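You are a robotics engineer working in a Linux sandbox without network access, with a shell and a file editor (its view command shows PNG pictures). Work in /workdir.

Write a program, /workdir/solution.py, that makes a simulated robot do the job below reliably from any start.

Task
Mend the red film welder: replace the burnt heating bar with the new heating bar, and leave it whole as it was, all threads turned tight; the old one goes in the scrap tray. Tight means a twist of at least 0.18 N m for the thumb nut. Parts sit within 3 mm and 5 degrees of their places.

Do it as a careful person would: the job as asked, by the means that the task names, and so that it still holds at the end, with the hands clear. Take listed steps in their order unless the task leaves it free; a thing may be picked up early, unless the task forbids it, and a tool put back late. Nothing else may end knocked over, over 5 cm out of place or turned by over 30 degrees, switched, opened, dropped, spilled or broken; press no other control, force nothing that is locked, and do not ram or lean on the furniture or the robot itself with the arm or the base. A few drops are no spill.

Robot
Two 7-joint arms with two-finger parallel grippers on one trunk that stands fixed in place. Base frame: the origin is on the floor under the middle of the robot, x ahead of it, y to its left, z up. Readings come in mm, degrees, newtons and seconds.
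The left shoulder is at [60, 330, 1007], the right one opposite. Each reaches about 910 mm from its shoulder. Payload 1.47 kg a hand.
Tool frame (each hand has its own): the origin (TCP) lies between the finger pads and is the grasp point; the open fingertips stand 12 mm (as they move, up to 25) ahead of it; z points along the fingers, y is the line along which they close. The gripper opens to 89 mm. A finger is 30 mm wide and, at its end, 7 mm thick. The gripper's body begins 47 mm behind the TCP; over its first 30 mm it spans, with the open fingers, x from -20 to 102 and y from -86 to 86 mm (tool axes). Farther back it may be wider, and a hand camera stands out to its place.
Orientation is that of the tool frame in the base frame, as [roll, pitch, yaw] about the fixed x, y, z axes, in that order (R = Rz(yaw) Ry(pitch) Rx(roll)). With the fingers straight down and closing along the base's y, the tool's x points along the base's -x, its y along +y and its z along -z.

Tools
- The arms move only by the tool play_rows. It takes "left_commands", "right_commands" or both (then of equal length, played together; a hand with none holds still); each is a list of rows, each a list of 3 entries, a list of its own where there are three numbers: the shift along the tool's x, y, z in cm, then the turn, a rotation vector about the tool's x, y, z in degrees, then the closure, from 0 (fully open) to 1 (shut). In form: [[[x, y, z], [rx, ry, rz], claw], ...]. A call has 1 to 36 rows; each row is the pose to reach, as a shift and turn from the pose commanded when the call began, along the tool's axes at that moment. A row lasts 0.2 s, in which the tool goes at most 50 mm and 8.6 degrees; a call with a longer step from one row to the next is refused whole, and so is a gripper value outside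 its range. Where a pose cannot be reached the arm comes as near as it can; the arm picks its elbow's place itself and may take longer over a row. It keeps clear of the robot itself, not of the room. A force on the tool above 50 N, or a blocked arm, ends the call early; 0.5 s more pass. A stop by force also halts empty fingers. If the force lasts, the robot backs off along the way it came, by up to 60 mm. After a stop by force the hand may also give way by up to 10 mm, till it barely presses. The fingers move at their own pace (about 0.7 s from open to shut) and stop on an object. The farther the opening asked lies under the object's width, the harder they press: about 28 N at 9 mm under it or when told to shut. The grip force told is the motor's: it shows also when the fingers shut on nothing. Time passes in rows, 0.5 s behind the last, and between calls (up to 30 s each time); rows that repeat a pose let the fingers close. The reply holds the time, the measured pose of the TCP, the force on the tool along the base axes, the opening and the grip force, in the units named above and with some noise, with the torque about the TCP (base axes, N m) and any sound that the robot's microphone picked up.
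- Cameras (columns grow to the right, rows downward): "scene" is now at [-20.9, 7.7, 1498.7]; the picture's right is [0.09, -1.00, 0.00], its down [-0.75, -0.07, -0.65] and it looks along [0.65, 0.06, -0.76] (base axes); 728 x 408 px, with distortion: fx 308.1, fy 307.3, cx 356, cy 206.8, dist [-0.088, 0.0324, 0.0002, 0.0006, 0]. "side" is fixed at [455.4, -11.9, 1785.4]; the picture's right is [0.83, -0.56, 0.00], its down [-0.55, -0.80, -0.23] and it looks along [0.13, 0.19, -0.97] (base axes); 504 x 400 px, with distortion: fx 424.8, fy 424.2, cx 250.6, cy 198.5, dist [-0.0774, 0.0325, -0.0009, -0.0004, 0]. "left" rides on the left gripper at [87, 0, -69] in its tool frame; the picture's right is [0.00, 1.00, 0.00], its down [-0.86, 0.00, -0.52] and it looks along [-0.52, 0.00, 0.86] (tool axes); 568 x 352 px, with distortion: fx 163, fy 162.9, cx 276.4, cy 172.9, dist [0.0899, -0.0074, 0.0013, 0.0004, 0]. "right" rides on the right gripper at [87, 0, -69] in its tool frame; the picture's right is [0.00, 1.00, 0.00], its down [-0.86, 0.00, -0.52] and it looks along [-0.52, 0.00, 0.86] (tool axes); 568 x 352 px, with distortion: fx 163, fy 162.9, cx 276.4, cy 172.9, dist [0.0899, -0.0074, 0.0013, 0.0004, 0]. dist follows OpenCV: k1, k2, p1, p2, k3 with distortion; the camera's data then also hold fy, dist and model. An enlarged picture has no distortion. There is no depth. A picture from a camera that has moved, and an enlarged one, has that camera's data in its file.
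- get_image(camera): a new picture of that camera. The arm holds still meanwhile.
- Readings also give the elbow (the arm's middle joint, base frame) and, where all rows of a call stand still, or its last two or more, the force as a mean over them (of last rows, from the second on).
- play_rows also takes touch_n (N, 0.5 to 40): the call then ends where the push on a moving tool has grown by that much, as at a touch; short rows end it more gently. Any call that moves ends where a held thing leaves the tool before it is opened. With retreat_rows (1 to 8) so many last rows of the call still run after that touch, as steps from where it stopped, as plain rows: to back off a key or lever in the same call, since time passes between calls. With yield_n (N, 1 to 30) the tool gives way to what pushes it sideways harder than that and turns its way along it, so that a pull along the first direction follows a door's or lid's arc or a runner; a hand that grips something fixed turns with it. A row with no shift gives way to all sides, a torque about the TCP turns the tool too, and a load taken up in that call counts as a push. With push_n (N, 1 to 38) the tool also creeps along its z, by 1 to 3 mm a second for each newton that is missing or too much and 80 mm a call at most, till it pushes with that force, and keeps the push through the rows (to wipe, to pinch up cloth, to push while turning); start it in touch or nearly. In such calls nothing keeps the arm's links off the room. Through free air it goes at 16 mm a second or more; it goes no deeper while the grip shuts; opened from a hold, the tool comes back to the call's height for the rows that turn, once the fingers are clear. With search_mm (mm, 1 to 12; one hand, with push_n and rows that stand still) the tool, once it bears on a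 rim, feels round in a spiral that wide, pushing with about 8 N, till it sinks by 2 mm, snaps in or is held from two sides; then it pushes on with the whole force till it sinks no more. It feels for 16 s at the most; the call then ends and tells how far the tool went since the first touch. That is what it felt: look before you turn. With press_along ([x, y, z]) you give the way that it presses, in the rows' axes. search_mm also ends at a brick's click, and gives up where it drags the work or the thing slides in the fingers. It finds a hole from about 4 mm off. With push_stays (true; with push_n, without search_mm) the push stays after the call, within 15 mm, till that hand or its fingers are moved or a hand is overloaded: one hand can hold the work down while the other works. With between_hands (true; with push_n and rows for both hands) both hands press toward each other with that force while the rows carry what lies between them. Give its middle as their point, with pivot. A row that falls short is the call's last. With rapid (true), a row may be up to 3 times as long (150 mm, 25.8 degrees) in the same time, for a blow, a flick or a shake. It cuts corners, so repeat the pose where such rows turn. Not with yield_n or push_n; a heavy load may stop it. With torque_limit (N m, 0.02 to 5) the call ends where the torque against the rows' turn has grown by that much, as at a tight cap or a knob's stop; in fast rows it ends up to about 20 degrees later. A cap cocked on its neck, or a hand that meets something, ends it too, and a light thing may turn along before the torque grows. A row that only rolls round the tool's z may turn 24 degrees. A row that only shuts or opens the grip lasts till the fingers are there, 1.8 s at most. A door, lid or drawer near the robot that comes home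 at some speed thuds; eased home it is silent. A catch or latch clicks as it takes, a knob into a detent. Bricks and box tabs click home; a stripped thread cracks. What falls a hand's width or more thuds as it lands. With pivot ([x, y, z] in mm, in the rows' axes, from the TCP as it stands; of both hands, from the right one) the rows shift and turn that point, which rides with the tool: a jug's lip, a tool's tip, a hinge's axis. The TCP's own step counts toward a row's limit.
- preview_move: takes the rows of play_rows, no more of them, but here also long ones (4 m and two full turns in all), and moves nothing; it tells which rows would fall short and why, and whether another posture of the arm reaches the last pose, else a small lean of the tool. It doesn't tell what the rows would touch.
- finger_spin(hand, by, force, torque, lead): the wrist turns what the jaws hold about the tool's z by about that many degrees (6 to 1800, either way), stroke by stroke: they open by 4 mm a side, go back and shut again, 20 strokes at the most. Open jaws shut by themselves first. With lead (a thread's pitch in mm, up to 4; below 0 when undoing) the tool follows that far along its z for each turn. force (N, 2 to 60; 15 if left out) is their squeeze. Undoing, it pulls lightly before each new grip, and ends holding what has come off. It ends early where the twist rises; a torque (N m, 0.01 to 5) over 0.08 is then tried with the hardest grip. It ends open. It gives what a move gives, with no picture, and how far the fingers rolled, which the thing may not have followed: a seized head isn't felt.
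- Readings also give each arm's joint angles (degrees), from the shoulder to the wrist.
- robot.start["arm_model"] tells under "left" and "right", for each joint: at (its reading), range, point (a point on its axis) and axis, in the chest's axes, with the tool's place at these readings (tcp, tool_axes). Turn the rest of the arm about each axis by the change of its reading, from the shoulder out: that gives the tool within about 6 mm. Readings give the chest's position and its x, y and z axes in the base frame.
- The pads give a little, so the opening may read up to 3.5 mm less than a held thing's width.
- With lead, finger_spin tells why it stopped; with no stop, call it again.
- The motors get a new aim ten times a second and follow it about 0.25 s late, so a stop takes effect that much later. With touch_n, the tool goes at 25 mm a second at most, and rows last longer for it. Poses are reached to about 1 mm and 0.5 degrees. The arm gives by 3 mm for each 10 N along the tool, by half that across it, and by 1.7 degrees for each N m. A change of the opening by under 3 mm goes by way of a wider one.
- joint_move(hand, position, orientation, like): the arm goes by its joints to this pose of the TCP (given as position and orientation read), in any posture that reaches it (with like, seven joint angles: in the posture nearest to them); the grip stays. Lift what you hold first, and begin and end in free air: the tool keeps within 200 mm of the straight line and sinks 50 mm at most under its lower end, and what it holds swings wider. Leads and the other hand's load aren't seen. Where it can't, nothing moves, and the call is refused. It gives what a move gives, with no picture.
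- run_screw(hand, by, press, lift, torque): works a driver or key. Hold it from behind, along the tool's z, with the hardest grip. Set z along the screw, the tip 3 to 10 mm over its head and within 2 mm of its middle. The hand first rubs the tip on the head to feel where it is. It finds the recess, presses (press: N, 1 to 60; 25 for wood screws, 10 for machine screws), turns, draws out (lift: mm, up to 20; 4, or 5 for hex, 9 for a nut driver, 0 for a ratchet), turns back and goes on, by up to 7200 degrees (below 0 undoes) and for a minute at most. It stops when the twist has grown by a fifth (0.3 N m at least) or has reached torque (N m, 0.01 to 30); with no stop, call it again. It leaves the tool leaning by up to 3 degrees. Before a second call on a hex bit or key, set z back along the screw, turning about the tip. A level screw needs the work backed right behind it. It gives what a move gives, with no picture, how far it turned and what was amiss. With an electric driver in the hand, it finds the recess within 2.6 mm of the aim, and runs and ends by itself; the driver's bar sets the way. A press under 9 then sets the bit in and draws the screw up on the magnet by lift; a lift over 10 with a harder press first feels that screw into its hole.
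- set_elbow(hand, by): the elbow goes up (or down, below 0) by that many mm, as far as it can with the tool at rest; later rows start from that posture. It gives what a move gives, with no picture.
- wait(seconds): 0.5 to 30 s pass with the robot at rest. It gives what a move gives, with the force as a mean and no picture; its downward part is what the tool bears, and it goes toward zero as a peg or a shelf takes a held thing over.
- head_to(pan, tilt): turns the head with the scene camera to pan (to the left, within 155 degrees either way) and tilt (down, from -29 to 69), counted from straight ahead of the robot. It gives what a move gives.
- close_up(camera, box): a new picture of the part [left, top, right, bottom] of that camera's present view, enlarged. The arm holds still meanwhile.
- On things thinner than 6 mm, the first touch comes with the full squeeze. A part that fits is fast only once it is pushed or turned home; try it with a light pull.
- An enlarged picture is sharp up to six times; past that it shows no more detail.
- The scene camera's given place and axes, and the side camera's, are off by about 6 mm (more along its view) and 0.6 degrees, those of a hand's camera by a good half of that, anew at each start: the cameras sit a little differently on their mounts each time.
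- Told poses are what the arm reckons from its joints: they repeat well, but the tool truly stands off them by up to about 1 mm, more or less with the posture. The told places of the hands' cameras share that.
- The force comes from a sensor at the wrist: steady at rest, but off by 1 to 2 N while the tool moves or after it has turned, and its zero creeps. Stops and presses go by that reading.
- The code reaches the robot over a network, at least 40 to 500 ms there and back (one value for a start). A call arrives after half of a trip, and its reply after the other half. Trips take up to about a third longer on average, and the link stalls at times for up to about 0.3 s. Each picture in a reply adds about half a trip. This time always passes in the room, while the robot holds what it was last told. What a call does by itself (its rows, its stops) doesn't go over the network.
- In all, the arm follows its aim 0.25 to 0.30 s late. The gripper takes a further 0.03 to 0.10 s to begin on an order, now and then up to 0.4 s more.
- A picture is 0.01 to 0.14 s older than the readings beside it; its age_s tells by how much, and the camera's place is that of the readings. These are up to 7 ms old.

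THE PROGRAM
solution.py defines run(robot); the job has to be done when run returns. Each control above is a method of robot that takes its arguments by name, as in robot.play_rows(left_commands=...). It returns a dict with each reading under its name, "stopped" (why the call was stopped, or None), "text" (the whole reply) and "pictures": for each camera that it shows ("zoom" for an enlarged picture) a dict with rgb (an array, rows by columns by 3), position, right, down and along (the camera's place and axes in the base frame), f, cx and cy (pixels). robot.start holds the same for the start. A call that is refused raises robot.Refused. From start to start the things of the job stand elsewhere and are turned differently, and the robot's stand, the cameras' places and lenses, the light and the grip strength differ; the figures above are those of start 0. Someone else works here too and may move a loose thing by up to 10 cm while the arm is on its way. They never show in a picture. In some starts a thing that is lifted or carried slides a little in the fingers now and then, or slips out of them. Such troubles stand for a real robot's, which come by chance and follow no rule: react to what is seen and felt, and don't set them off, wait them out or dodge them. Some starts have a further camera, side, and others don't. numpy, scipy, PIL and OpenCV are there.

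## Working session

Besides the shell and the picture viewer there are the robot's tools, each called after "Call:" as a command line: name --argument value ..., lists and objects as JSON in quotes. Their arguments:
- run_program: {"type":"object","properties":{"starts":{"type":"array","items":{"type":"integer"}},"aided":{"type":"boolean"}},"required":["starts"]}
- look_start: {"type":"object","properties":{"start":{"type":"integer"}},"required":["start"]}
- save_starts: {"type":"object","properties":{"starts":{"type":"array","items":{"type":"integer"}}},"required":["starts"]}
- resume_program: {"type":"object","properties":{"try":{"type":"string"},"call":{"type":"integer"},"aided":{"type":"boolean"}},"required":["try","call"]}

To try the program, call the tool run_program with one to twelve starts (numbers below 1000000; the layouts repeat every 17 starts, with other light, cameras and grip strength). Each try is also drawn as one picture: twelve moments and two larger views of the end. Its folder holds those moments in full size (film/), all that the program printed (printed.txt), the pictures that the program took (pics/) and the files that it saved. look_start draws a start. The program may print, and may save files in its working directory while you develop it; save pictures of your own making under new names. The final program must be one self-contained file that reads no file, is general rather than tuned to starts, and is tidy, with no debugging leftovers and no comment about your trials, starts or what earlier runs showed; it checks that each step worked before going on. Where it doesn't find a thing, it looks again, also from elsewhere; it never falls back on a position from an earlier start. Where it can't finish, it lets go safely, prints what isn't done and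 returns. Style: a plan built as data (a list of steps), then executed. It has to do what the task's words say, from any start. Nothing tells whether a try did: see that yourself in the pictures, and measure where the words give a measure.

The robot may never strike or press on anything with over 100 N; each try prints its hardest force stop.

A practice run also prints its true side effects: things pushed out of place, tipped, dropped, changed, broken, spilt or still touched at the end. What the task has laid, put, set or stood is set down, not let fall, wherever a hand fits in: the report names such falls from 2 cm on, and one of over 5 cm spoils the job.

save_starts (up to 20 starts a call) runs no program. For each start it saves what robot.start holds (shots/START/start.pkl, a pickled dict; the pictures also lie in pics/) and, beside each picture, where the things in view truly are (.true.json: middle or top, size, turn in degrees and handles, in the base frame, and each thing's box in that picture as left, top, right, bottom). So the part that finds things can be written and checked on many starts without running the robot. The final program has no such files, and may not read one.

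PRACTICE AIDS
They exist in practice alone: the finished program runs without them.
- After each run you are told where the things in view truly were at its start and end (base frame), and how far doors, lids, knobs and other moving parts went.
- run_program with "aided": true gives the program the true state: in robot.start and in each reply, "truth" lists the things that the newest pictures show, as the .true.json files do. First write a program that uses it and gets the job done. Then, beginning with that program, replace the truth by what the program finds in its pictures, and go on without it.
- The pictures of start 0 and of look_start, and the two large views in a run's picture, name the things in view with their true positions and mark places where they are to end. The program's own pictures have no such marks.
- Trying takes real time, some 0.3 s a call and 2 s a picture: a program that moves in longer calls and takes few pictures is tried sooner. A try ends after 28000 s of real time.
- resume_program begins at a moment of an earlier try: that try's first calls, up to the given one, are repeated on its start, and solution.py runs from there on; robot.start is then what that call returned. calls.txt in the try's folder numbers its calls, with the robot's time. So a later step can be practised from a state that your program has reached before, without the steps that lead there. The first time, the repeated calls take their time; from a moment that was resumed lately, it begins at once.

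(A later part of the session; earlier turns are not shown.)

```bash
cd /workdir; cat dev/p0_head.py dev/p1_hand.py
```

```text
"""Mend the film welder: take off nuts and cover, swap the heating bar, put everything back.

Units are mm, degrees and newtons, in the robot's base frame. A tool pose is the array
[x, y, z, heading, lean, roll]: at lean = roll = 0 the fingers point straight down and the hand's
camera stands out toward the heading. Lean turns the tool about the line along which it closes.
"""
import itertools
import math
from dataclasses import dataclass, field

import cv2
import numpy as np
from scipy import ndimage, optimize
from scipy.spatial.transform import Rotation

UP = np.array([0.0, 0.0, 1.0])
FLAT = np.array([1.0, 1.0, 0.0])


class Trouble(Exception):
    """A step did not work out."""


# ---------------------------------------------------------------- geometry

def unit(angle):
    return np.array([math.cos(math.radians(angle)), math.sin(math.radians(angle)), 0.0])


def bearing(vector):
    return math.degrees(math.atan2(vector[1], vector[0]))


def wrap(angle, period=360.0):
    return (angle + period / 2) % period - period / 2


def flat_distance(a, b):
    return math.hypot(a[0] - b[0], a[1] - b[1])


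def yaw_matrix(angle):
    return np.column_stack([unit(angle), unit(angle + 90), UP])


def axes_of(poses):
    """The tool's axes (as columns) at one pose or at many."""
    angles = np.asarray(poses)[..., 3:6]
    return Rotation.from_euler('ZYX', angles * [1, -1, 1] + [0, 0, 180], degrees=True).as_matrix()


def pose_from(position, axes, near_heading):
    """The pose for a position and axes, or the poses for many."""
    heading, lean, roll = Rotation.from_matrix(axes).as_euler('ZYX', degrees=True).T
    angles = np.stack([near_heading + wrap(heading - near_heading), -lean, wrap(roll - 180)], axis=-1)
    return np.concatenate([position, angles], axis=-1)


def pose_with(point_in_tool, place, heading, lean=0.0, roll=0.0):
    """The pose of this orientation that brings a point of the tool to a place."""
    pose = np.array([0.0, 0.0, 0.0, heading, lean, roll])
    pose[:3] = place - axes_of(pose) @ point_in_tool
    return pose


def raised(pose, by):
    return pose + np.array([0, 0, by, 0, 0, 0])


def at_height(pose, z):
    return raised(pose, z - pose[2])


def between(start, end, step, turn):
    """Poses on the line from start (left out) to end, at most step mm and turn degrees apart."""
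    change = end - start
    count = max(1, math.ceil(max(np.linalg.norm(change[:3]) / step, np.linalg.norm(change[3:]) / turn) - 1e-6))
    return [start + change * k / count for k in range(1, count + 1)]


@dataclass
class Fit:
    """Where a thing is, and how well the picture agreed (support) on how much of it (seen)."""
    position: np.ndarray
    axes: np.ndarray
    support: float = 0.0
    seen: float = 0.0

    @property
    def yaw(self):
        return bearing(self.axes[:, 0])

    @property
    def tilt(self):
        return math.degrees(math.acos(min(1.0, abs(self.axes[2, 2]))))

    def place(self, points):
        return self.position + np.asarray(points, float) @ self.axes.T

    def local(self, points):
        return (points - self.position) @ self.axes

    def moved(self, by):
        """Shifted along (mm) and turned about (degrees) its own axes."""
        return Fit(self.place(by[:3]), self.axes @ Rotation.from_rotvec(by[3:], degrees=True).as_matrix())

    def on(self, frame):
        return Fit(frame.place(self.position), frame.axes @ self.axes)

    def within(self, frame):
        return Fit(frame.local(self.position), frame.axes.T @ self.axes)


def level(place, yaw, z=0.0):
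    return Fit(np.array([place[0], place[1], z], float), yaw_matrix(yaw))


def frame_of(pose):
    return Fit(pose[:3], axes_of(pose))


@dataclass
class Box:
    centre: np.ndarray
    axes: np.ndarray
    half: np.ndarray

    def on(self, frame):
        """This box, which is given in a frame, in the base frame."""
        return Box(frame.place(self.centre), frame.axes @ self.axes, self.half)

    @property
    def top(self):
        return self.centre[2] + np.abs(self.axes[2]) @ self.half

    def corners(self, scale=1.0):
        return self.centre + (np.array(list(itertools.product((-scale, scale), repeat=3))) * self.half) @ self.axes.T

    def distance(self, points):
        outside = np.abs((points - self.centre) @ self.axes) - self.half
        return np.linalg.norm(np.maximum(outside, 0), axis=-1) + np.minimum(outside.max(axis=-1), 0)


def block(length, width, bottom, top, x=0.0, y=0.0):
    return Box(np.array([x, y, (bottom + top) / 2]), np.eye(3), np.array([length, width, top - bottom]) / 2)


# ---------------------------------------------------------------- the arms

FULL_GAP = 89.0
TIP = 25.0
FINGER_HALF_WIDTH = 15.0
NO_LOAD = np.zeros((0, 4))
ROWS_PER_CALL = 36
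WRIST_TURN = 140.0


def closure(gap):
    return float(np.clip(1 - gap / FULL_GAP, 0, 1))


class Hand:
    """One arm: its readings, its reach, its bulk and its moves."""

    def __init__(self, robot, name):
        self.robot, self.name = robot, name
        self.side = 1 if name == 'left' else -1
        self._measure_links(robot.start)
        turned = self.side * robot.start[name + '_joint angles'][6]
        self.pose = np.array([0, 0, 0, turned + self.azimuth(robot.start[name + '_position']), 0, 0])
        self.read(robot.start)
        self.aim = self.pose.copy()
        self.opening = 0.0 if self.grip > 5 else self.gap
        self.rest = np.array([300.0, 480.0 * self.side, 1060.0, -90.0 * self.side, 0.0, 0.0])
        self.held, self.hold = None, None
        self.lens = robot.get_image(camera=name)['pictures'][name]
        self.eye = Fit(np.array(self.lens['position']), View(self.lens).axes).within(self.frame)
        self.camera_fix, self.calibrated = np.zeros(6), False

    def _measure_links(self, start):
        model = start['arm_model'][self.name]
        points, tool_z = np.array(model['point']), np.array(model['tool_axes'][2])
        self.shoulder = np.array(start['chest position']) + points[1] @ np.array(start['chest axes'])
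        self.upper_arm = np.linalg.norm(points[3] - points[1])
        self.forearm = np.linalg.norm(points[5] - points[3])
        wrist = points[5] - np.array(model['tcp'])
        self.wrist_back = -wrist @ tool_z
        self.wrist_aside = np.linalg.norm(wrist + self.wrist_back * tool_z)

    def azimuth(self, places):
        out = np.asarray(places)[..., :2] - self.shoulder[:2]
        return np.degrees(np.arctan2(out[..., 1], out[..., 0]))

    def read(self, reply):
        name = self.name
        axes = Rotation.from_euler('xyz', reply[name + '_orientation'], degrees=True).as_matrix()
        self.pose = pose_from(reply[name + '_position'], axes, self.pose[3])
        self.force = np.array(reply.get(name + '_mean force', reply[name + '_contact_force']), float)
        self.torque = np.array(reply[name + '_ft_torque'])
        self.gap, self.grip = reply[name + '_finger_gap'], reply[name + '_grip_force']
        self.joints = np.array(reply[name + '_joint angles'])
        self.reply = reply

    @property
    def frame(self):
        return frame_of(self.pose)

    @property
    def load(self):
        return self.held.balls(self.hold) if self.held else NO_LOAD

    def poses_for(self, hold, fits):
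        """The poses that bring a thing, which lies at hold in the tool's frame, to each of the fits."""
        axes = np.array([fit.axes for fit in fits]) @ hold.axes.T
        positions = np.array([fit.position for fit in fits]) - axes @ hold.position
        return pose_from(positions, axes, self.azimuth(positions))

    # The hand's camera.

    def look(self, points=None):
        """A picture; with points, a close-up of them."""
        if points is None:
            return View(self.robot.get_image(camera=self.name)['pictures'][self.name], self)
        eye = self.eye.on(self.frame)
        whole = View({**self.lens, 'position': eye.position, **dict(zip(('right', 'down', 'along'), eye.axes.T))})
        return View(self.robot.close_up(camera=self.name, box=whole.box_round(points))['pictures']['zoom'], self)

    def sees(self, poses, points, gap):
        """At which of the poses the camera has all the points in view, past the fingers and their load."""
        rays = np.einsum('nmi,nij->nmj', points - poses[:, None, :3], axes_of(poses)) - self.eye.position
        x, y, depth = np.moveaxis(rays @ self.eye.axes, -1, 0)
        wide, high = self.lens['cx'] / self.lens['f'], self.lens['cy'] / self.lens['f']
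        inside = (np.abs(x) < 0.7 * wide * depth) & (y > -0.8 * high * depth) & (y < min(0.8 * high, 0.72) * depth)
        balls = np.vstack([self.finger_balls(gap), self.load])
        centres, lengths = balls[:, :3] - self.eye.position, np.linalg.norm(rays, axis=-1, keepdims=True)
        along = rays @ centres.T / lengths
        hidden = (along < lengths) & (np.sum(centres ** 2, axis=1) - along ** 2 < balls[:, 3] ** 2)
        return np.all(inside & ~hidden.any(axis=-1), axis=1)

    # What the arm can reach and what room it takes.

    def wrists(self, poses):
        along = axes_of(poses)[:, :, 2]
        flange = poses[:, :3] - self.wrist_back * along
        inward = self.shoulder - flange
        inward -= along * np.sum(inward * along, axis=1, keepdims=True)
        return flange + self.wrist_aside * inward / np.linalg.norm(inward, axis=1, keepdims=True)

    def spare_reach(self, poses):
        """How many mm are left to the stretched arm; below 0 where a pose is out of range."""
        poses = np.atleast_2d(poses)
        spare = self.upper_arm + self.forearm - np.linalg.norm(self.wrists(poses) - self.shoulder, axis=1)
        out = np.linalg.norm(poses[:, :2] - self.shoulder[:2], axis=1)
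        cramped = (np.abs(poses[:, 3] - self.azimuth(poses)) > WRIST_TURN) | (out < 240) | (poses[:, 0] < 200)
        return np.where(cramped, -100.0, spare)

    @staticmethod
    def finger_balls(gap):
        y = gap / 2
        return np.array([(x, s * (y + out), z, radius) for s in (-1, 1) for x, out, z, radius in (
            (-10, 4, TIP - 5, 5), (0, 4, TIP - 5, 5), (10, 4, TIP - 5, 5), (-8, 8, 4, 9), (8, 8, 4, 9),
            (0, 14, -18, 17), (0, 28, -45, 18))])

    BODY_BALLS = np.array([(0, -32, -72, 30), (0, 32, -72, 30), (0, 0, -72, 28), (0, -22, -110, 42),
                           (0, 22, -110, 42), (0, 0, -160, 48), (0, 0, -205, 52), (0, 0, -250, 56),
                           (87, 0, -72, 24), (65, 0, -112, 18)], float)

    def balls(self, poses, gap, load):
        """Centres (pose, ball, xyz) and radii of balls that stand for hand, load, wrist and forearm."""
        local = np.vstack([self.finger_balls(gap), self.BODY_BALLS, load])
        centres = poses[:, None, :3] + np.einsum('nij,mj->nmi', axes_of(poses), local[:, :3])
        wrists = self.wrists(poses)
        inward = self.shoulder - wrists
        span = np.linalg.norm(inward, axis=1, keepdims=True)
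        cosine = np.clip((self.forearm ** 2 + span ** 2 - self.upper_arm ** 2) / (2 * self.forearm * span), -1, 1)
        to_elbow = cosine * inward / span + 0.7 * np.sqrt(1 - cosine ** 2) * UP
        arm = wrists[:, None] + np.array([0, 80, 160])[:, None] * to_elbow[:, None]
        return np.concatenate([centres, arm], axis=1), np.append(local[:, 3], [55, 58, 68])

    def clearance(self, poses, boxes, gap=None, load=None):
        poses = np.atleast_2d(poses)
        centres, radii = self.balls(poses, self.gap if gap is None else gap, self.load if load is None else load)
        room = np.full(len(poses), 1000.0)
        for box in boxes:
            room = np.minimum(room, (box.distance(centres) - radii).min(axis=1))
        return room

    # Moves.

    def rows(self, poses, gaps):
        start = axes_of(self.aim)
        turns = Rotation.from_matrix(start.T @ axes_of(poses)).as_rotvec(degrees=True)
        shifts = (np.array(poses)[:, :3] - self.aim[:3]) @ start / 10
        return [[shift.tolist(), turn.tolist(), closure(gap)] for shift, turn, gap in zip(shifts, turns, gaps)]

    def took(self, reply, poses, gaps):
        """Take in the reply to some rows, and keep track of the pose that is now commanded."""
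        path = np.array([self.aim] + list(poses))
        turned = self.side * reply[self.name + '_joint angles'][6] + self.azimuth(reply[self.name + '_position'])
        self.pose[3] = np.clip(turned, path[:, 3].min(), path[:, 3].max()) if reply['stopped'] else path[-1, 3]
        self.read(reply)
        self.opening = gaps[-1]
        error = np.abs(self.pose - path[-1])
        self.aim = self.pose.copy() if reply['stopped'] or error.max() > 4 else path[-1].copy()
        return reply['stopped']

    def play(self, poses, gaps=None, **options):
        """Run through the poses, one a row. Returns why the move was stopped, if it was."""
        gaps = [self.opening] * len(poses) if gaps is None else gaps
        for first in range(0, len(poses), ROWS_PER_CALL):
            part = poses[first:first + ROWS_PER_CALL], gaps[first:first + ROWS_PER_CALL]
            reply = self.robot.play_rows(**{self.name + '_commands': self.rows(*part)}, **options)
            if self.took(reply, *part):
                return reply['stopped']
        return None

    def move(self, *waypoints, gap=None, step=45.0, turn=8.3, rest=0, **options):
        poses, last = [], self.aim
        for waypoint in waypoints:
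            poses += between(last, waypoint, step, turn)
            last = waypoint
        poses += [last] * rest
        return self.play(poses, [self.opening if gap is None else gap] * len(poses), **options)

    def set_gap(self, gap, rest=1):
        return self.move(self.aim, gap=gap, rest=rest)

    def settle(self, target, within=0.2):
        """In free air: correct the aim until the measured pose is the target."""
        for _ in range(4):
            error = np.abs(self.pose - target)
            if error[:3].max() < within and error[3:].max() < within / 2:
                break
            self.aim = self.pose.copy()
            self.move(target, rest=1)
        self.aim = target.copy() if np.abs(self.pose - target).max() < 1 else self.pose.copy()

    def route(self, goal, boxes, height, gap):
        """Waypoints to the goal: straight, or else at the travel height and by way of an open place."""
        def free(start, end, room, reach):
            poses = np.array([start] + between(start, end, 12, 6))
            spare, clear = self.spare_reach(poses), self.clearance(poses, boxes, gap)
            return (spare.min() >= min(reach, spare[0] - 1, spare[-1] - 1)
                    and clear.min() >= min(room, clear[0] - 2, clear[-1] - 2))

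        if free(self.aim, goal, 22, 4):
            return [goal]
        first, last = (at_height(pose, max(pose[2], height)) for pose in (self.aim, goal))
        middle = (first + last) / 2
        places = middle[:3] + np.array(list(itertools.product(range(-400, 401, 40), range(-400, 401, 40), (0, 50))))
        detours = np.linalg.norm(places - first[:3], axis=1) + np.linalg.norm(places - last[:3], axis=1)
        places = places[np.argsort(detours + 0.1 * np.linalg.norm(places - middle[:3], axis=1))]
        turns = [[middle[3:]], [first[3:]], [last[3:]], [first[3:], last[3:]]]
        open_air = []
        for angles in (middle[3:], first[3:], last[3:]):
            poses = np.column_stack([places, np.tile(angles, (len(places), 1))])
            open_air.append((self.spare_reach(poses) > 4) & (self.clearance(poses, boxes, gap) > 24))
        for room, reach in ((22, 4), (8, 0)):
            for index, kind in np.argwhere(np.column_stack(open_air + [open_air[1] & open_air[2]]))[:600]:
                way = [first] + [np.append(places[index], angles) for angles in turns[kind]] + [last]
                if all(free(start, end, room, reach) for start, end in zip(way, way[1:])):
                    way = [self.aim] + way + [goal]
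                    return [end for start, end in zip(way, way[1:]) if np.abs(end - start).max() > 0.01]
        raise Trouble(f'the {self.name} hand has no free way')
```

```bash
cd /workdir; cat dev/p2_vision.py
```

```text
# ---------------------------------------------------------------- pictures

def tip_depth(gap):
    """How far the fingertips stand ahead of the TCP: they swing on links of 54 mm."""
    return TIP - 54 + math.sqrt(54 ** 2 - (gap / 2 - 9) ** 2)


def hand_hulls(gap):
    """Corner points (tool frame) of the convex pieces of the hand that its own camera sees."""
    tip, y = tip_depth(gap), gap / 2
    pieces = [[(x, s * 55, z) for x in (-22, 22) for s in (-1, 1) for z in (-45, -70)]]
    for s in (-1, 1):
        pieces.append([(x, s * (y + out), tip + z) for x in (-16, 16) for out, z in ((0, 0.5), (8, 0.5), (9, -20), (0, -42))])
        pieces.append([(x, s * (y + out), tip + z) for x in (-14, 14) for out, z in ((4, -16), (16, -16), (28, -36), (4, -45))])
        pieces.append([(x, s * out, z) for x in (-14, 14)
                       for out, z in ((y + 6, tip - 40), (y + 28, tip - 34), (y + 46, -56), (30, -70), (12, -50))])
    return [np.array(piece, float) for piece in pieces]


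class View:
    """A picture with its camera's geometry. That of a hand's camera is corrected by its calibration."""

    def __init__(self, picture, hand=None):
        self.picture, self.rgb = picture, picture['rgb']
        self.focal = np.array([picture['f'], picture.get('fy', picture['f'])])
        self.middle = np.array([picture['cx'], picture['cy']])
        self.distortion = np.array(picture.get('dist', np.zeros(5)), float)
        self.told_position = np.array(picture['position'], float)
        self.told_axes = np.column_stack([picture['right'], picture['down'], picture['along']])
        self.position, self.axes = self.corrected(hand.camera_fix if hand else np.zeros(6))
        self.free = np.ones(self.rgb.shape[:2], np.uint8)
        if hand:
            for piece in hand_hulls(hand.gap):
                self.hide(hand.frame.place(piece))
        self._tones = None

    def hide(self, corners):
        """Leave out what lies behind a convex thing."""
        local = (corners - self.position) @ self.axes
        pixels = self.pixels(local[:, :2] / np.maximum(local[:, 2:], 5))
        cv2.fillConvexPoly(self.free, cv2.convexHull(np.clip(pixels, -2e4, 2e4).astype(np.int32)), 0)

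    def keep(self, corners):
        """Leave out all but a convex thing."""
        free, self.free = self.free, np.ones_like(self.free)
        self.hide(corners)
        self.free = free * (1 - self.free)

    def box_round(self, points):
        """The part of the picture that holds the points, for a close-up."""
        size = np.array(self.rgb.shape[1::-1])
        pixels = np.clip(self.project(points), 0, size)
        low, high = pixels.min(axis=0), pixels.max(axis=0)
        half = size / 2 * np.clip(((high - low + 4) / size).max(), 1 / 6, 1)
        middle = np.clip((low + high) / 2, half, size - half)
        return [int(value) for value in np.round([*(middle - half), *(middle + half)])]

    def corrected(self, fix):
        return (self.told_position + self.told_axes @ fix[:3],
                self.told_axes @ Rotation.from_rotvec(fix[3:], degrees=True).as_matrix())

    @property
    def tones(self):
        """The picture on a scale on which an edge counts about alike in light and in shade."""
        if self._tones is None:
            self._tones = np.log(cv2.GaussianBlur(self.rgb.astype(np.float32), (0, 0), 0.8) + 40)
        return self._tones

    def pixels(self, slopes):
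        x, y = slopes[..., 0], slopes[..., 1]
        k1, k2, p1, p2, k3 = self.distortion
        r2 = np.minimum(x * x + y * y, 6.0)
        radial = 1 + r2 * (k1 + r2 * (k2 + r2 * k3))
        bent = np.stack([x * radial + 2 * p1 * x * y + p2 * (r2 + 2 * x * x),
                         y * radial + p1 * (r2 + 2 * y * y) + 2 * p2 * x * y], axis=-1)
        return bent * self.focal + self.middle

    def project(self, points, fix=None):
        position, axes = (self.position, self.axes) if fix is None else self.corrected(fix)
        local = (points - position) @ axes
        return np.where(local[..., 2:] > 5, self.pixels(local[..., :2] / np.maximum(local[..., 2:], 5)), -1e4)

    def sample(self, image, pixels):
        pixels = np.asarray(pixels, np.float32)
        grid = pixels if pixels.ndim == 3 else pixels[None]
        values = cv2.remap(image, grid[..., 0], grid[..., 1], cv2.INTER_LINEAR)
        return values if pixels.ndim == 3 else values[0]

    def shows(self, pixels):
        return self.sample(self.free * np.uint8(255), pixels) == 255

    def scale_at(self, point):
        """Pixels for each mm, square to the line of sight."""
        return self.focal[0] / max(20.0, (point - self.position) @ self.axes[:, 2])


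class Map:
    """A view redrawn as seen from straight above a level plane (or square to any plane)."""

    def __init__(self, view, centre, half_size, grain, axes=np.eye(3)):
        self.centre, self.grain, self.axes = centre, grain, axes
        count = np.ceil(np.broadcast_to(half_size, 2) / grain).astype(int)
        self.origin = centre - axes[:, :2] @ (count * grain)
        cells = np.stack(np.meshgrid(np.arange(2 * count[0] + 1), np.arange(2 * count[1] + 1)), axis=-1)
        self.points = self.place(cells)
        pixels = view.project(self.points)
        blur = 0.4 * grain * view.scale_at(centre)
        self.tones = view.sample(cv2.GaussianBlur(view.tones, (0, 0), blur) if blur > 0.6 else view.tones, pixels)
        self.rgb = np.exp(self.tones) - 40
        self.valid = ndimage.binary_erosion(view.shows(pixels), iterations=2, border_value=1)

    def place(self, cells):
        return self.origin + (np.asarray(cells) * self.grain) @ self.axes[:, :2].T

    def near(self, within):
        return np.linalg.norm(self.points - self.centre, axis=-1) <= within

    def edge_maps(self, spread, full):
        """For each of BINS directions: how surely an edge square to it runs near each cell (0 to 1)."""
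        dx, dy = (cv2.Sobel(self.tones, cv2.CV_32F, *order, scale=1 / 8) for order in ((1, 0), (0, 1)))
        xx, yy, xy = (dx * dx).sum(-1), (dy * dy).sum(-1), (dx * dy).sum(-1)
        direction = 0.5 * np.arctan2(2 * xy, xx - yy)
        power = np.hypot(xx - yy, 2 * xy)
        strength = power / (power + full ** 2) * self.valid
        maps = [strength * np.cos(direction - math.pi * k / BINS) ** 8 for k in range(BINS)]
        return [cv2.GaussianBlur(m.astype(np.float32), (0, 0), spread) for m in maps]


BINS = 12


@dataclass
class Outline:
    """Points on a thing's edges in its own frame, with the edges' directions and weights."""
    points: np.ndarray
    tangents: np.ndarray
    weights: np.ndarray

    def __add__(self, other):
        return Outline(np.vstack([self.points, other.points]), np.vstack([self.tangents, other.tangents]),
                       np.append(self.weights, other.weights))

    @property
    def radius(self):
        return np.linalg.norm(self.points, axis=1).max()

    def on(self, frame):
        return Outline(frame.place(self.points), self.tangents @ frame.axes.T, self.weights)


def ring(radius, count, weight=1.0):
    angles = np.arange(count) * 360 / count
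    return Outline(np.array([radius * unit(a) for a in angles]),
                   np.array([unit(a + 90) for a in angles]), np.full(count, weight))


def polyline(corners, spacing, weight=1.0):
    corners = np.array([(x, y, 0.0) for x, y in corners])
    points, tangents = [], []
    for a, b in zip(corners, corners[1:]):
        length = np.linalg.norm(b - a)
        count = max(2, round(length / spacing))
        points += [a + (b - a) * (k + 1) / (count + 1) for k in range(count)]
        tangents += [(b - a) / length] * count
    return Outline(np.array(points), np.array(tangents), np.full(len(points), weight))


def rectangle(length, width, spacing, weight=1.0):
    return polyline(np.array([(1, 1), (-1, 1), (-1, -1), (1, -1), (1, 1)]) * [length / 2, width / 2], spacing, weight)


def match_outline(chart, outline, angles, within, spread, full, count, apart):
    """The best places of a flat outline within so many mm of a map's middle."""
    edges = chart.edge_maps(spread, full)
    pad = int(outline.radius / chart.grain) + 2
    edges = [np.pad(edge, pad) for edge in edges]
    rows, columns = chart.valid.shape
    best, best_angle = np.zeros((rows, columns), np.float32), np.zeros((rows, columns), np.float32)
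    for angle in angles:
        turn = yaw_matrix(angle)
        offsets = np.round(outline.points @ turn.T / chart.grain).astype(int) + pad
        bins = [round((bearing(t) + 90) * BINS / 180) % BINS for t in outline.tangents @ turn.T]
        total = np.zeros((rows, columns), np.float32)
        for (x, y, _), k, weight in zip(offsets, bins, outline.weights / outline.weights.sum()):
            total += np.float32(weight) * edges[k][y:y + rows, x:x + columns]
        best_angle[total > best] = angle
        best = np.maximum(best, total)
    best *= chart.near(within)
    found = []
    for _ in range(count):
        row, column = np.unravel_index(best.argmax(), best.shape)
        found.append(Fit(chart.place([column, row]), chart.axes @ yaw_matrix(best_angle[row, column]), best[row, column]))
        cv2.circle(best, (int(column), int(row)), int(apart / chart.grain), 0, -1)
    return found


def find_edges(view, outline, fit, reach):
    """For each visible point of the outline, the strongest edge within reach (mm) across it."""
    points = fit.place(outline.points)
    pixels = view.project(points)
    along = view.project(points + 0.2 * outline.tangents @ fit.axes.T) - pixels
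    along /= np.maximum(np.linalg.norm(along, axis=1, keepdims=True), 1e-9)
    across = along[:, ::-1] * [1, -1]
    scales = np.array([view.scale_at(point) for point in points])
    steps = np.linspace(-1, 1, 41)[None] * np.maximum(reach * scales, 1.8)[:, None]
    line = pixels[:, None] + steps[..., None] * across[:, None]
    rise = 0.0
    for aside in (-1.5, 0.0, 1.5):
        shifted = line + aside * along[:, None]
        rise = rise + (view.sample(view.tones, shifted + 0.7 * across[:, None])
                       - view.sample(view.tones, shifted - 0.7 * across[:, None])) / 3
    strength = np.linalg.norm(rise, axis=-1)
    liked = strength * np.exp(-0.8 * np.linspace(-1, 1, 41) ** 2)
    peaks = (strength[:, 1:-1] >= strength[:, :-2]) & (strength[:, 1:-1] >= strength[:, 2:])
    best = np.argmax(liked[:, 1:-1] * peaks, axis=1) + 1
    index = np.arange(len(points))
    inside = view.shows(line[:, 0]) | view.shows(line[:, -1])
    inside &= view.shows(pixels) & (pixels.min(axis=1) > 4) & ((view.rgb.shape[1::-1] - pixels).min(axis=1) > 5)
    power = strength[index, best] * peaks[index, best - 1]
    return line[index, best], across, scales, inside * power ** 2 / (power ** 2 + 0.04 ** 2), inside


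def fit_outline(views, outline, fit, freedom, reaches=(1.5, 0.8, 0.5)):
    """Move an outline onto the edges in the views.

    freedom: how far it may be expected to be off, along (mm) and about (degrees) its own axes.
    """
    freedom, change = np.maximum(freedom, 1e-3), np.zeros(6)

    def misses(by):
        points = fit.moved(by).place(outline.points)
        return np.concatenate([((view.project(points) - edge[0]) * edge[1]).sum(axis=1) / edge[2]
                               for view, edge in zip(views, edges)])

    for reach in reaches:
        edges = [find_edges(view, outline, fit.moved(change), reach) for view in views]
        sure = np.concatenate([edge[3] for edge in edges])
        weights = np.tile(outline.weights, len(views))
        noise = np.concatenate([np.maximum(0.3 * reach, 0.35 / edge[2]) for edge in edges])
        miss = misses(change)
        slopes = np.column_stack([(misses(change + 0.01 * e) - miss) / 0.01 for e in np.eye(6)])
        step = np.zeros(6)
        for _ in range(8):
            trust = sure * weights / noise ** 2 / (1 + ((miss + slopes @ step) / noise) ** 2) ** 2
            step = -np.linalg.solve(slopes.T @ (slopes * trust[:, None]) + np.diag(freedom ** -2.0),
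                                    slopes.T @ (trust * miss) + change / freedom ** 2)
        change = change + step
    result = fit.moved(change)
    inside = np.concatenate([edge[4] for edge in edges])
    agree = sure * (np.abs(misses(change)) < 1.5 * noise)
    result.support = float((agree * weights).sum() / max((inside * weights).sum(), 1e-6))
    result.seen = float(outline.weights @ np.any([edge[4] for edge in edges], axis=0) / outline.weights.sum())
    return result


@dataclass
class Mark:
    """A small round feature with the edges near it, by which a thing is located closely."""
    outline: Outline
    radius: float
    turns: tuple = (0,)

    def find(self, view, guess, within):
        grain = max(0.3, within / 50, 0.8 / view.scale_at(guess.position))
        chart = Map(view, guess.position, within + self.outline.radius + 2, grain, guess.axes)
        fits = [fit_outline([view], self.outline, place.moved([0, 0, 0, 0, 0, turn]), np.array([4, 4, 3, 0, 0, 10]))
                for place in match_outline(chart, self.outline, (0,), within, 1.3, 0.03, 3, 2) for turn in self.turns]
        return max(fits, key=lambda fit: fit.support * min(fit.seen, 0.7))

    def rim(self, place, more=0.0):
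        return np.array([place + (self.radius + more) * unit(angle) for angle in range(0, 360, 60)])


def ray_miss(view, point, sighted, fix=None):
    """How far (mm, right and down in the picture) a point lies beside the line of sight to another."""
    return (view.project(point, fix) - view.project(sighted)) / view.scale_at(sighted)


def fit_sightings(sightings, guess, freedom):
    """Move a frame so that its points lie where they were seen; sightings are (point, view, place found)."""
    def misses(by):
        return np.concatenate([ray_miss(view, guess.moved(by).place(point), place) for point, view, place in sightings])

    scale = np.maximum(freedom, 1e-3)
    best = optimize.least_squares(lambda x: np.append(misses(x * scale) / 0.2, x), np.zeros(6)).x * scale
    return guess.moved(best), np.abs(misses(best)).max()


def solve_camera(sightings, guess):
    """A camera's correction and a level frame that agree with the sightings, and how far each then misses."""
    scale = np.array([3, 3, 3, 0.4, 0.4, 0.4, 30, 30, 0.7, 10])

    def misses(x):
        frame = level(guess.position + x[6:9], guess.yaw + x[9], guess.position[2] + x[8])
        return np.array([ray_miss(view, frame.place(point), place, x[:6]) for point, view, place in sightings])

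    x = optimize.least_squares(lambda x: np.append(misses(x * scale) / 0.15, x), np.zeros(10)).x
    x = optimize.least_squares(lambda x: np.append(np.arcsinh(misses(x * scale) / 0.15), x), x).x * scale
    return x[:6], level(guess.position + x[6:9], guess.yaw + x[9], guess.position[2]), np.linalg.norm(misses(x), axis=1)


def tints(rgb):
    """How much redder than green, and greener than blue, colours are; alike in light and shade."""
    tones = np.log(np.maximum(rgb, 0) + 8.0)
    return tones[..., 0] - tones[..., 1], tones[..., 1] - tones[..., 2]


def ramp(values, low, high):
    return np.clip((values - low) / (high - low), 0, 1)


def redness(rgb):
    red, yellow = tints(rgb)
    return ramp(red, 0.42, 0.7) * ramp(red - yellow, -0.25, 0.05)


def yellowness(rgb):
    red, yellow = tints(rgb)
    return ramp(yellow - red, 0.55, 0.95)


def warmth(rgb):
    return ramp(tints(rgb)[0], -0.15, 0.2)


def match_patch(chart, shade, size, angles, margin, within, pair=0.0):
    """Where a rectangle (or a pair side by side) on a map has most of a shade and its margin least."""
    layers = np.dstack([shade * chart.valid, chart.valid]).astype(np.float32)
    middle = (np.array(shade.shape[::-1]) - 1) / 2
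    near = chart.near(within)
    inner, outer = (tuple(2 * round(side / chart.grain / 2) + 1 for side in np.add(size, more)) for more in (0, 2 * margin))
    best = Fit(chart.centre, np.eye(3))
    for angle in angles:
        turn = cv2.getRotationMatrix2D(tuple(middle), float(angle), 1.0)
        turned = cv2.warpAffine(layers, turn, shade.shape[::-1])
        inside, whole = (cv2.boxFilter(turned, -1, box, normalize=False, borderType=cv2.BORDER_CONSTANT)
                         for box in (inner, outer))
        around, area = whole - inside, np.prod(inner)
        score = (inside[..., 0] / (0.7 * inside[..., 1] + 0.3 * area)
                 - around[..., 0] / (0.7 * around[..., 1] + 0.3 * (np.prod(outer) - area)))
        score = near * np.minimum(*(np.roll(score, side * round(pair / 2 / chart.grain), axis=0) for side in (-1, 1)))
        row, column = np.unravel_index(score.argmax(), score.shape)
        if score[row, column] > best.support:
            place = chart.place(cv2.invertAffineTransform(turn) @ [column, row, 1])
            best = Fit(place, yaw_matrix(angle), float(score[row, column]))
    return best


def draw_boxes(view, boxes, values):
    image = np.zeros(view.free.shape, np.uint8)
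    for box, value in zip(boxes, values):
        pixels = view.project(box.corners())
        if np.abs(pixels).max() < 5000:
            cv2.fillConvexPoly(image, cv2.convexHull(np.round(pixels * 16).astype(np.int32)), value, cv2.LINE_AA, 4)
    return image


def fit_shape(view, shade, shape, covers, start):
    """Slide and turn a shape of boxes on its plane until it has the shade wherever the covers leave it bare."""
    gain = ((2 * shade - 1) * view.free).astype(np.float32)

    def drawn(by):
        fit = Fit(start.position + [by[0], by[1], 0], yaw_matrix(start.yaw + by[2]))
        return fit, draw_boxes(view, [box.on(fit) for box in shape + covers], [255] * len(shape) + [0] * len(covers))

    change = np.zeros(3)
    for size in (1.0, 0.3):
        simplex = change + size * np.vstack([np.zeros(3), np.diag([20.0, 20.0, 5.0])])
        change = optimize.minimize(lambda by: -float(np.vdot(drawn(by)[1], gain)), change, method='Nelder-Mead',
                                   options=dict(initial_simplex=simplex, xatol=0.3, fatol=np.inf, maxfev=150)).x
    fit, image = drawn(change)
    visible = image * view.free / 255
    fit.support = float((visible * shade).sum() / (visible.sum() + 30))
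    fit.seen = float(view.shows(view.project(np.vstack([box.on(fit).corners(0.7) for box in shape]))).mean())
    return fit
```

```bash
cd /workdir; cat dev/p3_parts.py
```

```text
# ---------------------------------------------------------------- the things

BOARD_TOP, TABLE_TOP = 740.0, 730.0
BED_TOP, STUD_TOP = 784.0, 811.0
TRAY_FLOOR, TRAY_RIM, RAIL_TOP = 744.0, 765.0, 750.0
HOLE_X = 95.0

# Shapes in frames that lie on the floor; the welder's is midway between its studs, with x away from the hinge.
BOARD = block(880, 340, BOARD_TOP - 1, BOARD_TOP)
TRAY = block(260, 85, BOARD_TOP, TRAY_RIM)
TRAY_WALLS = ([block(260, 3, BOARD_TOP, TRAY_RIM, y=y) for y in (-41, 41)]
              + [block(3, 85, BOARD_TOP, TRAY_RIM, x=x) for x in (-128.5, 128.5)])
RAILS = [block(230, 10, BOARD_TOP, RAIL_TOP, y=y) for y in (-55, 55)]
WELDER_BASE = block(300, 75, 747, 780, x=-30)
WELDER_STACK = block(224, 26, 780, 802)
WELDER_HINGE = block(32, 44, 780, 831, x=-162)
ARM_FRAME = Fit(np.array([-162.0, 0.0, 825.0]), Rotation.from_euler('y', -112, degrees=True).as_matrix())
WELDER_ARM = block(270, 34, -10, 12, x=130).on(ARM_FRAME)
ARM_PAD = block(160, 20, -22, -10, x=162).on(ARM_FRAME)
ARM_HANDLE = block(70, 30, 12, 24, x=228).on(ARM_FRAME)


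STUD_MARK = Mark(ring(3.0, 24), 3.0)
NUT_MARK = Mark(polyline([14 * unit(30 * k)[:2] for k in range(13)], 1.8) + ring(3.3, 24, 1.3), 14.0, (0, 10, 20))
BAR_MARK = Mark(ring(4.0, 24) + polyline([(-18, 9), (12, 9), (12, -9), (-18, -9)], 2.0), 7.0)
COVER_MARK = Mark(ring(4.0, 24) + polyline([(-18, 13), (17, 13), (17, -13), (-18, -13)], 2.5), 8.0)


@dataclass(eq=False)
class Part:
    """A loose part. Its frame lies in its top face; lies is 'welder', 'bench', 'hand' or 'tray'."""
    name: str
    size: tuple
    mark: Mark
    contrast: tuple
    seat: np.ndarray
    lies: str = 'welder'
    fit: Fit = None

    @property
    def is_nut(self):
        return self.mark is NUT_MARK

    @property
    def holes(self):
        return [level((0, 0), 0)] if self.is_nut else [level((HOLE_X, 0), 0), level((-HOLE_X, 0), 180)]

    @property
    def outline(self):
        if self.is_nut:
            return self.mark.outline
        return sum((self.mark.outline.on(hole) for hole in self.holes), rectangle(*self.size[:2], 6.0))

    @property
    def box(self):
        return block(*self.size[:2], -self.size[2], 0)

    @property
    def bottom(self):
        return self.box.on(self.fit).corners()[:, 2].min()

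    def balls(self, fit):
        length, width, height = self.size
        centres = [(x, 0, -height / 2) for x in np.linspace(-1, 1, 1 if self.is_nut else 13) * (length - width) / 2]
        return np.column_stack([fit.place(centres), np.full(len(centres), width / 2 + 1)])

    def hold(self, turn, along, lean):
        """Where the part lies in the tool's frame when the fingertips take it just above its underside."""
        from_corner = FINGER_HALF_WIDTH - 0.3 * abs(lean)
        above = (1.8 if self.is_nut else 0.8) + from_corner * math.sin(math.radians(abs(lean)))
        pose = pose_with([-0.3 * lean, 0, TIP], np.array([along, 0, above - self.size[2]]), turn, lean)
        return level((0, 0), 0).within(frame_of(pose))

    def rolled(self, fit, roll):
        """The fit turned about the middle line of the part's underside."""
        return fit.moved([0, 0, -self.size[2], roll, 0, 0]).moved([0, 0, self.size[2], 0, 0, 0])


def find_block(view, shade, box, near, within, step=4, margin=20.0):
    """A first guess at a block's frame, from its colour."""
    chart = Map(view, FLAT * near + UP * box.centre[2], within + box.half[0] + margin, max(4.0, box.half[0] / 60))
    fit = match_patch(chart, shade(chart.rgb), 2 * box.half[:2], range(0, 180, step), margin, within)
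    return level(fit.position, fit.yaw)


def find_welder(view, near, within, yaw=None):
    base, shade = find_block(view, redness, WELDER_BASE, near, within), redness(view.rgb)
    yaws = (base.yaw, base.yaw + 180) if yaw is None else (yaw + wrap(base.yaw - yaw, 180),)
    fits = [fit_shape(view, shade, [WELDER_BASE, WELDER_ARM], [WELDER_STACK, ARM_PAD, ARM_HANDLE],
                      level(base.position - WELDER_BASE.centre[0] * unit(yaw), yaw)) for yaw in yaws]
    return max(fits, key=lambda fit: fit.support)


def find_tray(view, near, within):
    return fit_shape(view, yellowness(view.rgb), [TRAY], [], find_block(view, yellowness, TRAY, near, within))


def find_board(view, near):
    return fit_shape(view, warmth(view.rgb), [BOARD], [], find_block(view, warmth, BOARD, near, 330, 3, 35.0))


def find_rails(view, bar):
    chart = Map(view, FLAT * bar.position + UP * (RAIL_TOP - 3), 230.0, 2.0)
    light = chart.tones[..., 1]
    groove = ramp(cv2.morphologyEx(light, cv2.MORPH_BLACKHAT, np.ones((13, 13))), 0.05, 0.25)
    rails = match_patch(chart, groove, (150, 10), bar.yaw + 90 + np.arange(-20, 21, 2), 10, 120, pair=110)
    return Fit(FLAT * rails.position, rails.axes, rails.support)


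def search_part(view, part, near, within, top):
    """Likely places of a part that lies flat with its top at this height, the best first."""
    centre = FLAT * near + UP * top
    chart = Map(view, centre, within + part.outline.radius, max(1.5, within / 180, 0.8 / view.scale_at(centre)))
    if not chart.valid.any():
        return []
    shade = ramp((chart.tones - np.median(chart.tones[chart.valid], axis=0)) @ part.contrast, 0.12, 0.35)
    angles = (0,) if part.is_nut else np.arange(0, 180, 3)
    places = [match_patch(chart, shade, part.size[:2], angles, 10, within)]
    places += match_outline(chart, part.outline, angles, within, 1.2, 0.08, 6, 12)
    fits = [fit_outline([view], part.outline, place, np.array([5, 5, 1, 0, 0, 3]), (4.0, 2.0, 1.0)) for place in places]
    for fit in fits:
        face = chart.valid & (part.box.on(fit).distance(chart.points) < 0.5)
        fit.support = (fit.support + 0.4 * shade[face].sum() / max(face.sum(), 1)) / 1.4 * min(fit.seen + 0.3, 1)
    return sorted(fits, key=lambda fit: -fit.support)
```

```bash
cd /workdir; cat dev/p4_bench.py
```

```text
# ---------------------------------------------------------------- the bench, and where the hands can work on it

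HOVER = 40.0
TRAVEL_HEIGHT = 866.0
NUT_GAP = 37.0
RELAY_COST, RELAY_SPOTS = 30.0, 16


@dataclass
class Carry:
    """A planned grasp with the place it leads to; in a relay that is a place from which the part is taken anew."""
    cost: float
    hand: Hand = None
    hold: Fit = None
    target: Fit = None
    relay: bool = False


class Bench:
    """What is known of the things on the bench."""

    def __init__(self):
        self.board = self.welder = self.tray = self.rails = None
        self.inner_nut = Part('thumb nut at the hinge', (28, 28, 14), NUT_MARK, (1, 0, -1), np.array([-HOLE_X, 0, 814]))
        self.outer_nut = Part('outer thumb nut', (28, 28, 14), NUT_MARK, (1, 0, -1), np.array([HOLE_X, 0, 814]))
        self.cover = Part('bar cover', (224, 26, 8), COVER_MARK, (-1, 0, 1), np.array([0, 0, 800]))
        self.old_bar = Part('burnt heating bar', (214, 18, 8), BAR_MARK, (-1, 0, 0), np.array([0, 0, 792]))
        self.new_bar = Part('new heating bar', (214, 18, 8), BAR_MARK, (0, 0, 1), np.array([0, 0, 792]), 'bench')
        self.nuts = [self.inner_nut, self.outer_nut]
        self.parts = self.nuts + [self.cover, self.old_bar, self.new_bar]
        self.kept = {}

    def seat(self, part):
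        return Fit(self.welder.place(part.seat), self.welder.axes)

    def set_welder(self, welder):
        for part in self.parts:
            if part.lies == 'welder':
                part.fit = (part.fit.within(self.welder) if part.fit else Fit(part.seat, np.eye(3))).on(welder)
        self.welder = welder

    def stud_mark(self, nut):
        """What shows on top of a nut's stud, and where in the welder's frame."""
        if nut.lies == 'welder':
            return NUT_MARK, FLAT * nut.seat + UP * nut.fit.position[2]
        return STUD_MARK, FLAT * nut.seat + UP * STUD_TOP

    def welder_boxes(self):
        return [box.on(self.welder) for box in (WELDER_BASE, WELDER_HINGE, WELDER_ARM, ARM_PAD, ARM_HANDLE)]

    def boxes(self, without=None, stack=True):
        """What the hands must not run into."""
        boxes = self.welder_boxes() + [box.on(self.tray) for box in TRAY_WALLS]
        boxes += [block(4000, 4000, 0, BOARD_TOP)] + [block(224, 28, 780, 814).on(self.welder)] * stack
        boxes += [box.on(self.rails) for box in RAILS if self.rails]
        return boxes + [part.box.on(part.fit) for part in self.parts if part is not without and part.lies == 'bench']

    def strain(self, hand, part, hold, fits, gap):
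        """The poses with the part at each fit, and a cost for each: endless where it can't be used."""
        poses = hand.poses_for(hold, fits)
        above = raised(poses, HOVER)
        reach = np.minimum(hand.spare_reach(poses), hand.spare_reach(above))
        room, usable = np.zeros(len(poses)), reach > 4
        floors = np.round([fit.place([0, 0, -part.size[2]])[2] for fit in fits])
        for floor in set(floors[usable]):
            these = usable & (floors == floor)
            boxes = [box for box in self.boxes(part, stack=bool(floor < BED_TOP - 2)) if box.top > floor + 2]
            room[these] = np.minimum(*(hand.clearance(at[these], boxes, gap, part.balls(hold)) for at in (poses, above)))
        cost = np.maximum(0, 20 - reach) + 2 * np.maximum(0, 25 - room) + 0.03 * np.abs(poses[:, 3] - hand.azimuth(poses))
        return poses, np.where(room > 4, cost, np.inf)

    def choose(self, hand, part, hold, options):
        """The cheapest of some options (fit, cost), as (cost, pose, fit)."""
        if not options:
            return np.inf, None, None
        fits, costs = zip(*options)
        poses, strains = self.strain(hand, part, hold, fits, part.size[1] + 12)
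        best = np.argmin(strains + costs)
        return strains[best] + costs[best], poses[best], fits[best]

    def pick_options(self, part):
        if part.is_nut:
            return [(part.fit.moved([0, 0, 0, 0, 0, turn]), 0.0) for turn in range(0, 360, 30)]
        on_rails = part.lies == 'bench' and part.bottom > BOARD_TOP + 6
        return [(part.rolled(part.fit, roll), 2.5 * abs(roll)) for roll in ((0, -6, 6, -12, 12, -18, 18) if on_rails else (0,))]

    def seat_options(self, part):
        """A part goes back with its ends as they lie; turned end for end only where it must."""
        seat = self.seat(part)
        return [(seat, 0.0), (seat.moved([0, 0, 0, 0, 0, 180]), 150.0)]

    def tray_options(self, part):
        return [(part.rolled(level(self.tray.place([x, y, 0]), self.tray.yaw + turn, TRAY_FLOOR + part.size[2]), roll),
                 0.5 * abs(x) + 0.5 * abs(y) + 1.2 * abs(roll))
                for turn in (0, 180) for x in (0, -7, 7) for y in (0, -9, 9, -18, 18) for roll in range(-32, 33, 8)]

    def free_options(self, part, hands, count=100):
        """Free places on the board or across the rails that all these hands may reach, the best first."""
        along = self.welder.yaw + wrap(self.board.yaw - self.welder.yaw, 180)
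        grid = self.board.place([(x, y, BOARD_TOP) for x in range(-420, 421, 15) for y in range(-150, 151, 15)])
        layers = [(grid, yaw) for yaw in ([along] if part.is_nut else along + np.arange(-90, 90, 15))]
        if self.rails and not part.is_nut:
            grid = self.rails.place([(x, y, RAIL_TOP) for x in range(-50, 51, 10) for y in range(-30, 31, 10)])
            layers.append((grid, along + wrap(self.rails.yaw + 90 - along, 180)))
        boxes = self.boxes(part) + [TRAY.on(self.tray)]
        kept = [other.box.on(fit) for other, fit in self.kept.items() if part in self.parts[:3] and other is not part]
        options = []
        for grid, yaw in layers:
            balls = part.balls(level((0, 0), yaw, part.size[2]))
            spots = grid[:, None] + balls[:, :3]
            inside = (BOARD.half[:2] - np.abs(self.board.local(spots)[..., :2])).min(axis=-1) + 5
            near = [inside] + [box.distance(spots) for box in boxes if box.top > grid[0, 2] + 1]
            room = (np.min(near, axis=0) - balls[:, 3]).min(axis=1)
            far = np.max([np.linalg.norm((grid - hand.shoulder)[:, :2], axis=1) for hand in hands], axis=0)
            cost = (0.08 * np.linalg.norm((grid - self.welder.position)[:, :2], axis=1) + 2 * np.maximum(0, 40 - room)
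                    + 0.7 * np.maximum(0, far - 670) + 0.2 * abs(yaw - along))
            for box in kept:
                cost += 6 * np.maximum(0, 35 - (box.distance(spots) - balls[:, 3]).min(axis=1))
            options += [(cost[k], grid[k], yaw) for k in np.flatnonzero((room > 12) & (far < 820))]
        options.sort(key=lambda option: option[0])
        turns = range(0, 360, 30) if part.is_nut else (0, 180)
        return [(level(place, yaw + turn, place[2] + part.size[2]), cost + (0 if part.is_nut else 0.3 * turn))
                for cost, place, yaw in options[:count] for turn in turns]

    def parking_options(self, part, hands):
        return [option for hand in hands for option in self.free_options(part, [hand], 60)]

    def plan_carry(self, part, hands, sources, targets, leans=(0, -10, 10, -20, 20)):
        """The cheapest way for one hand to take a part from one of the sources to one of the targets."""
        grips = itertools.product(*(((15,), (0,), leans) if part.is_nut else ((0, 180), (0, -20, 20, -40, 40), leans)))
        starts, best = [], Carry(np.inf)
        for (turn, along, lean), hand in itertools.product(grips, hands if targets else ()):
            hold = part.hold(turn, along, lean)
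            cost = 0.5 * abs(along) + 1.5 * abs(lean) + 15 * (not hand.calibrated)
            starts.append(Carry(cost + self.choose(hand, part, hold, sources)[0], hand, hold))
        for start in sorted(starts, key=lambda start: start.cost):
            if start.cost + min(cost for _, cost in targets) >= best.cost:
                break
            cost, _, target = self.choose(start.hand, part, start.hold, targets)
            if start.cost + cost < best.cost:
                best = Carry(start.cost + cost, start.hand, start.hold, target)
        return best

    def plan_fetch(self, part, hands, takers, targets, **limits):
        """The first carry of a part toward a target for one of the takers.

        Where that is easier, the part is first set down between the hands and then taken anew.
        """
        sources = self.pick_options(part)
        best = self.plan_carry(part, takers, sources, targets, **limits)
        if best.cost < RELAY_COST + 30:
            return best
        spots = self.free_options(part, hands, 30) + self.free_options(part, takers[:1], 5)
        for spot, cost in sorted(spots, key=lambda option: option[1])[:RELAY_SPOTS]:
            cost += RELAY_COST
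            if cost < best.cost:
                cost += self.plan_carry(part, takers, [(spot, 0.0)], targets, **limits).cost
            if cost < best.cost:
                first = self.plan_carry(part, hands, sources, [(spot, cost)])
                if first.cost < best.cost:
                    best = Carry(first.cost, first.hand, first.hold, spot, relay=True)
        return best

    def keep_room(self, hands):
        """Keep places for the long parts that are still to be moved, so that others are not laid there."""
        self.kept = {}
        for bar, targets in ((self.new_bar, self.seat_options), (self.old_bar, self.tray_options)):
            carry = self.plan_fetch(bar, hands, hands, targets(bar))
            if carry.relay:
                self.kept[bar] = carry.target
        cover = self.cover
        carry = self.plan_carry(cover, hands, self.pick_options(cover), self.parking_options(cover, hands))
        if carry.hand:
            self.kept[cover] = carry.target

    def plan_strokes(self, nut, hands):
        """Which hand turns a nut, with what lean, and between which headings: (hand, lean, low, high)."""
        plans = []
        for hand, lean in itertools.product(hands, (0, 8, 14, 20, 26, 32, 38)):
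            place = self.seat(nut).position
            headings = hand.azimuth(place) + np.arange(-135, 136, 5)
            fits = [level(place, heading - 15, place[2]) for heading in headings]
            poses, strains = self.strain(hand, nut, nut.hold(15, 0, lean), fits, NUT_GAP)
            runs, count = ndimage.label(np.isfinite(strains) & (hand.spare_reach(raised(poses, 6)) > 12))
            for run in (headings[runs == k + 1] for k in range(count)):
                if np.ptp(run) >= 90:
                    cost = 7000 / (np.ptp(run) - 30) + 40 * (lean > 0) + 2 * lean + 45 * (not hand.calibrated)
                    plans.append((cost, (hand, lean, run[0], run[-1])))
        if not plans:
            raise Trouble(f'no hand can turn the {nut.name}')
        return min(plans, key=lambda plan: plan[0])[1]

    def viewpoint(self, hand, points, wish, gap, room=12.0):
        """The pose nearest to the wished one from which the hand's camera sees the points."""
        shifts = (0, -20, 20, -40, 40, -70, 70, -110, 110, -160, 160)
        changes = np.array(list(itertools.product(shifts, shifts, (0, 25, 60, 110), (0, -20, 20, -45, 45), (0, 15))), float)
        costs = np.linalg.norm(changes * [1, 1, 1.3, 1.2, 2.5], axis=1)
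        poses = wish + np.column_stack([changes[:, :3] @ yaw_matrix(wish[3]).T, changes[:, 3:], np.zeros(len(changes))])
        boxes = self.boxes()
        for batch in np.array_split(poses[np.argsort(costs, kind='stable')], 12):
            batch = batch[(hand.spare_reach(batch) > 5) & hand.sees(batch, points, gap)]
            if len(batch):
                batch = batch[hand.clearance(batch, boxes, gap) > room]
            if len(batch):
                return batch[0]
        raise Trouble(f'the {hand.name} hand cannot get a view')
```

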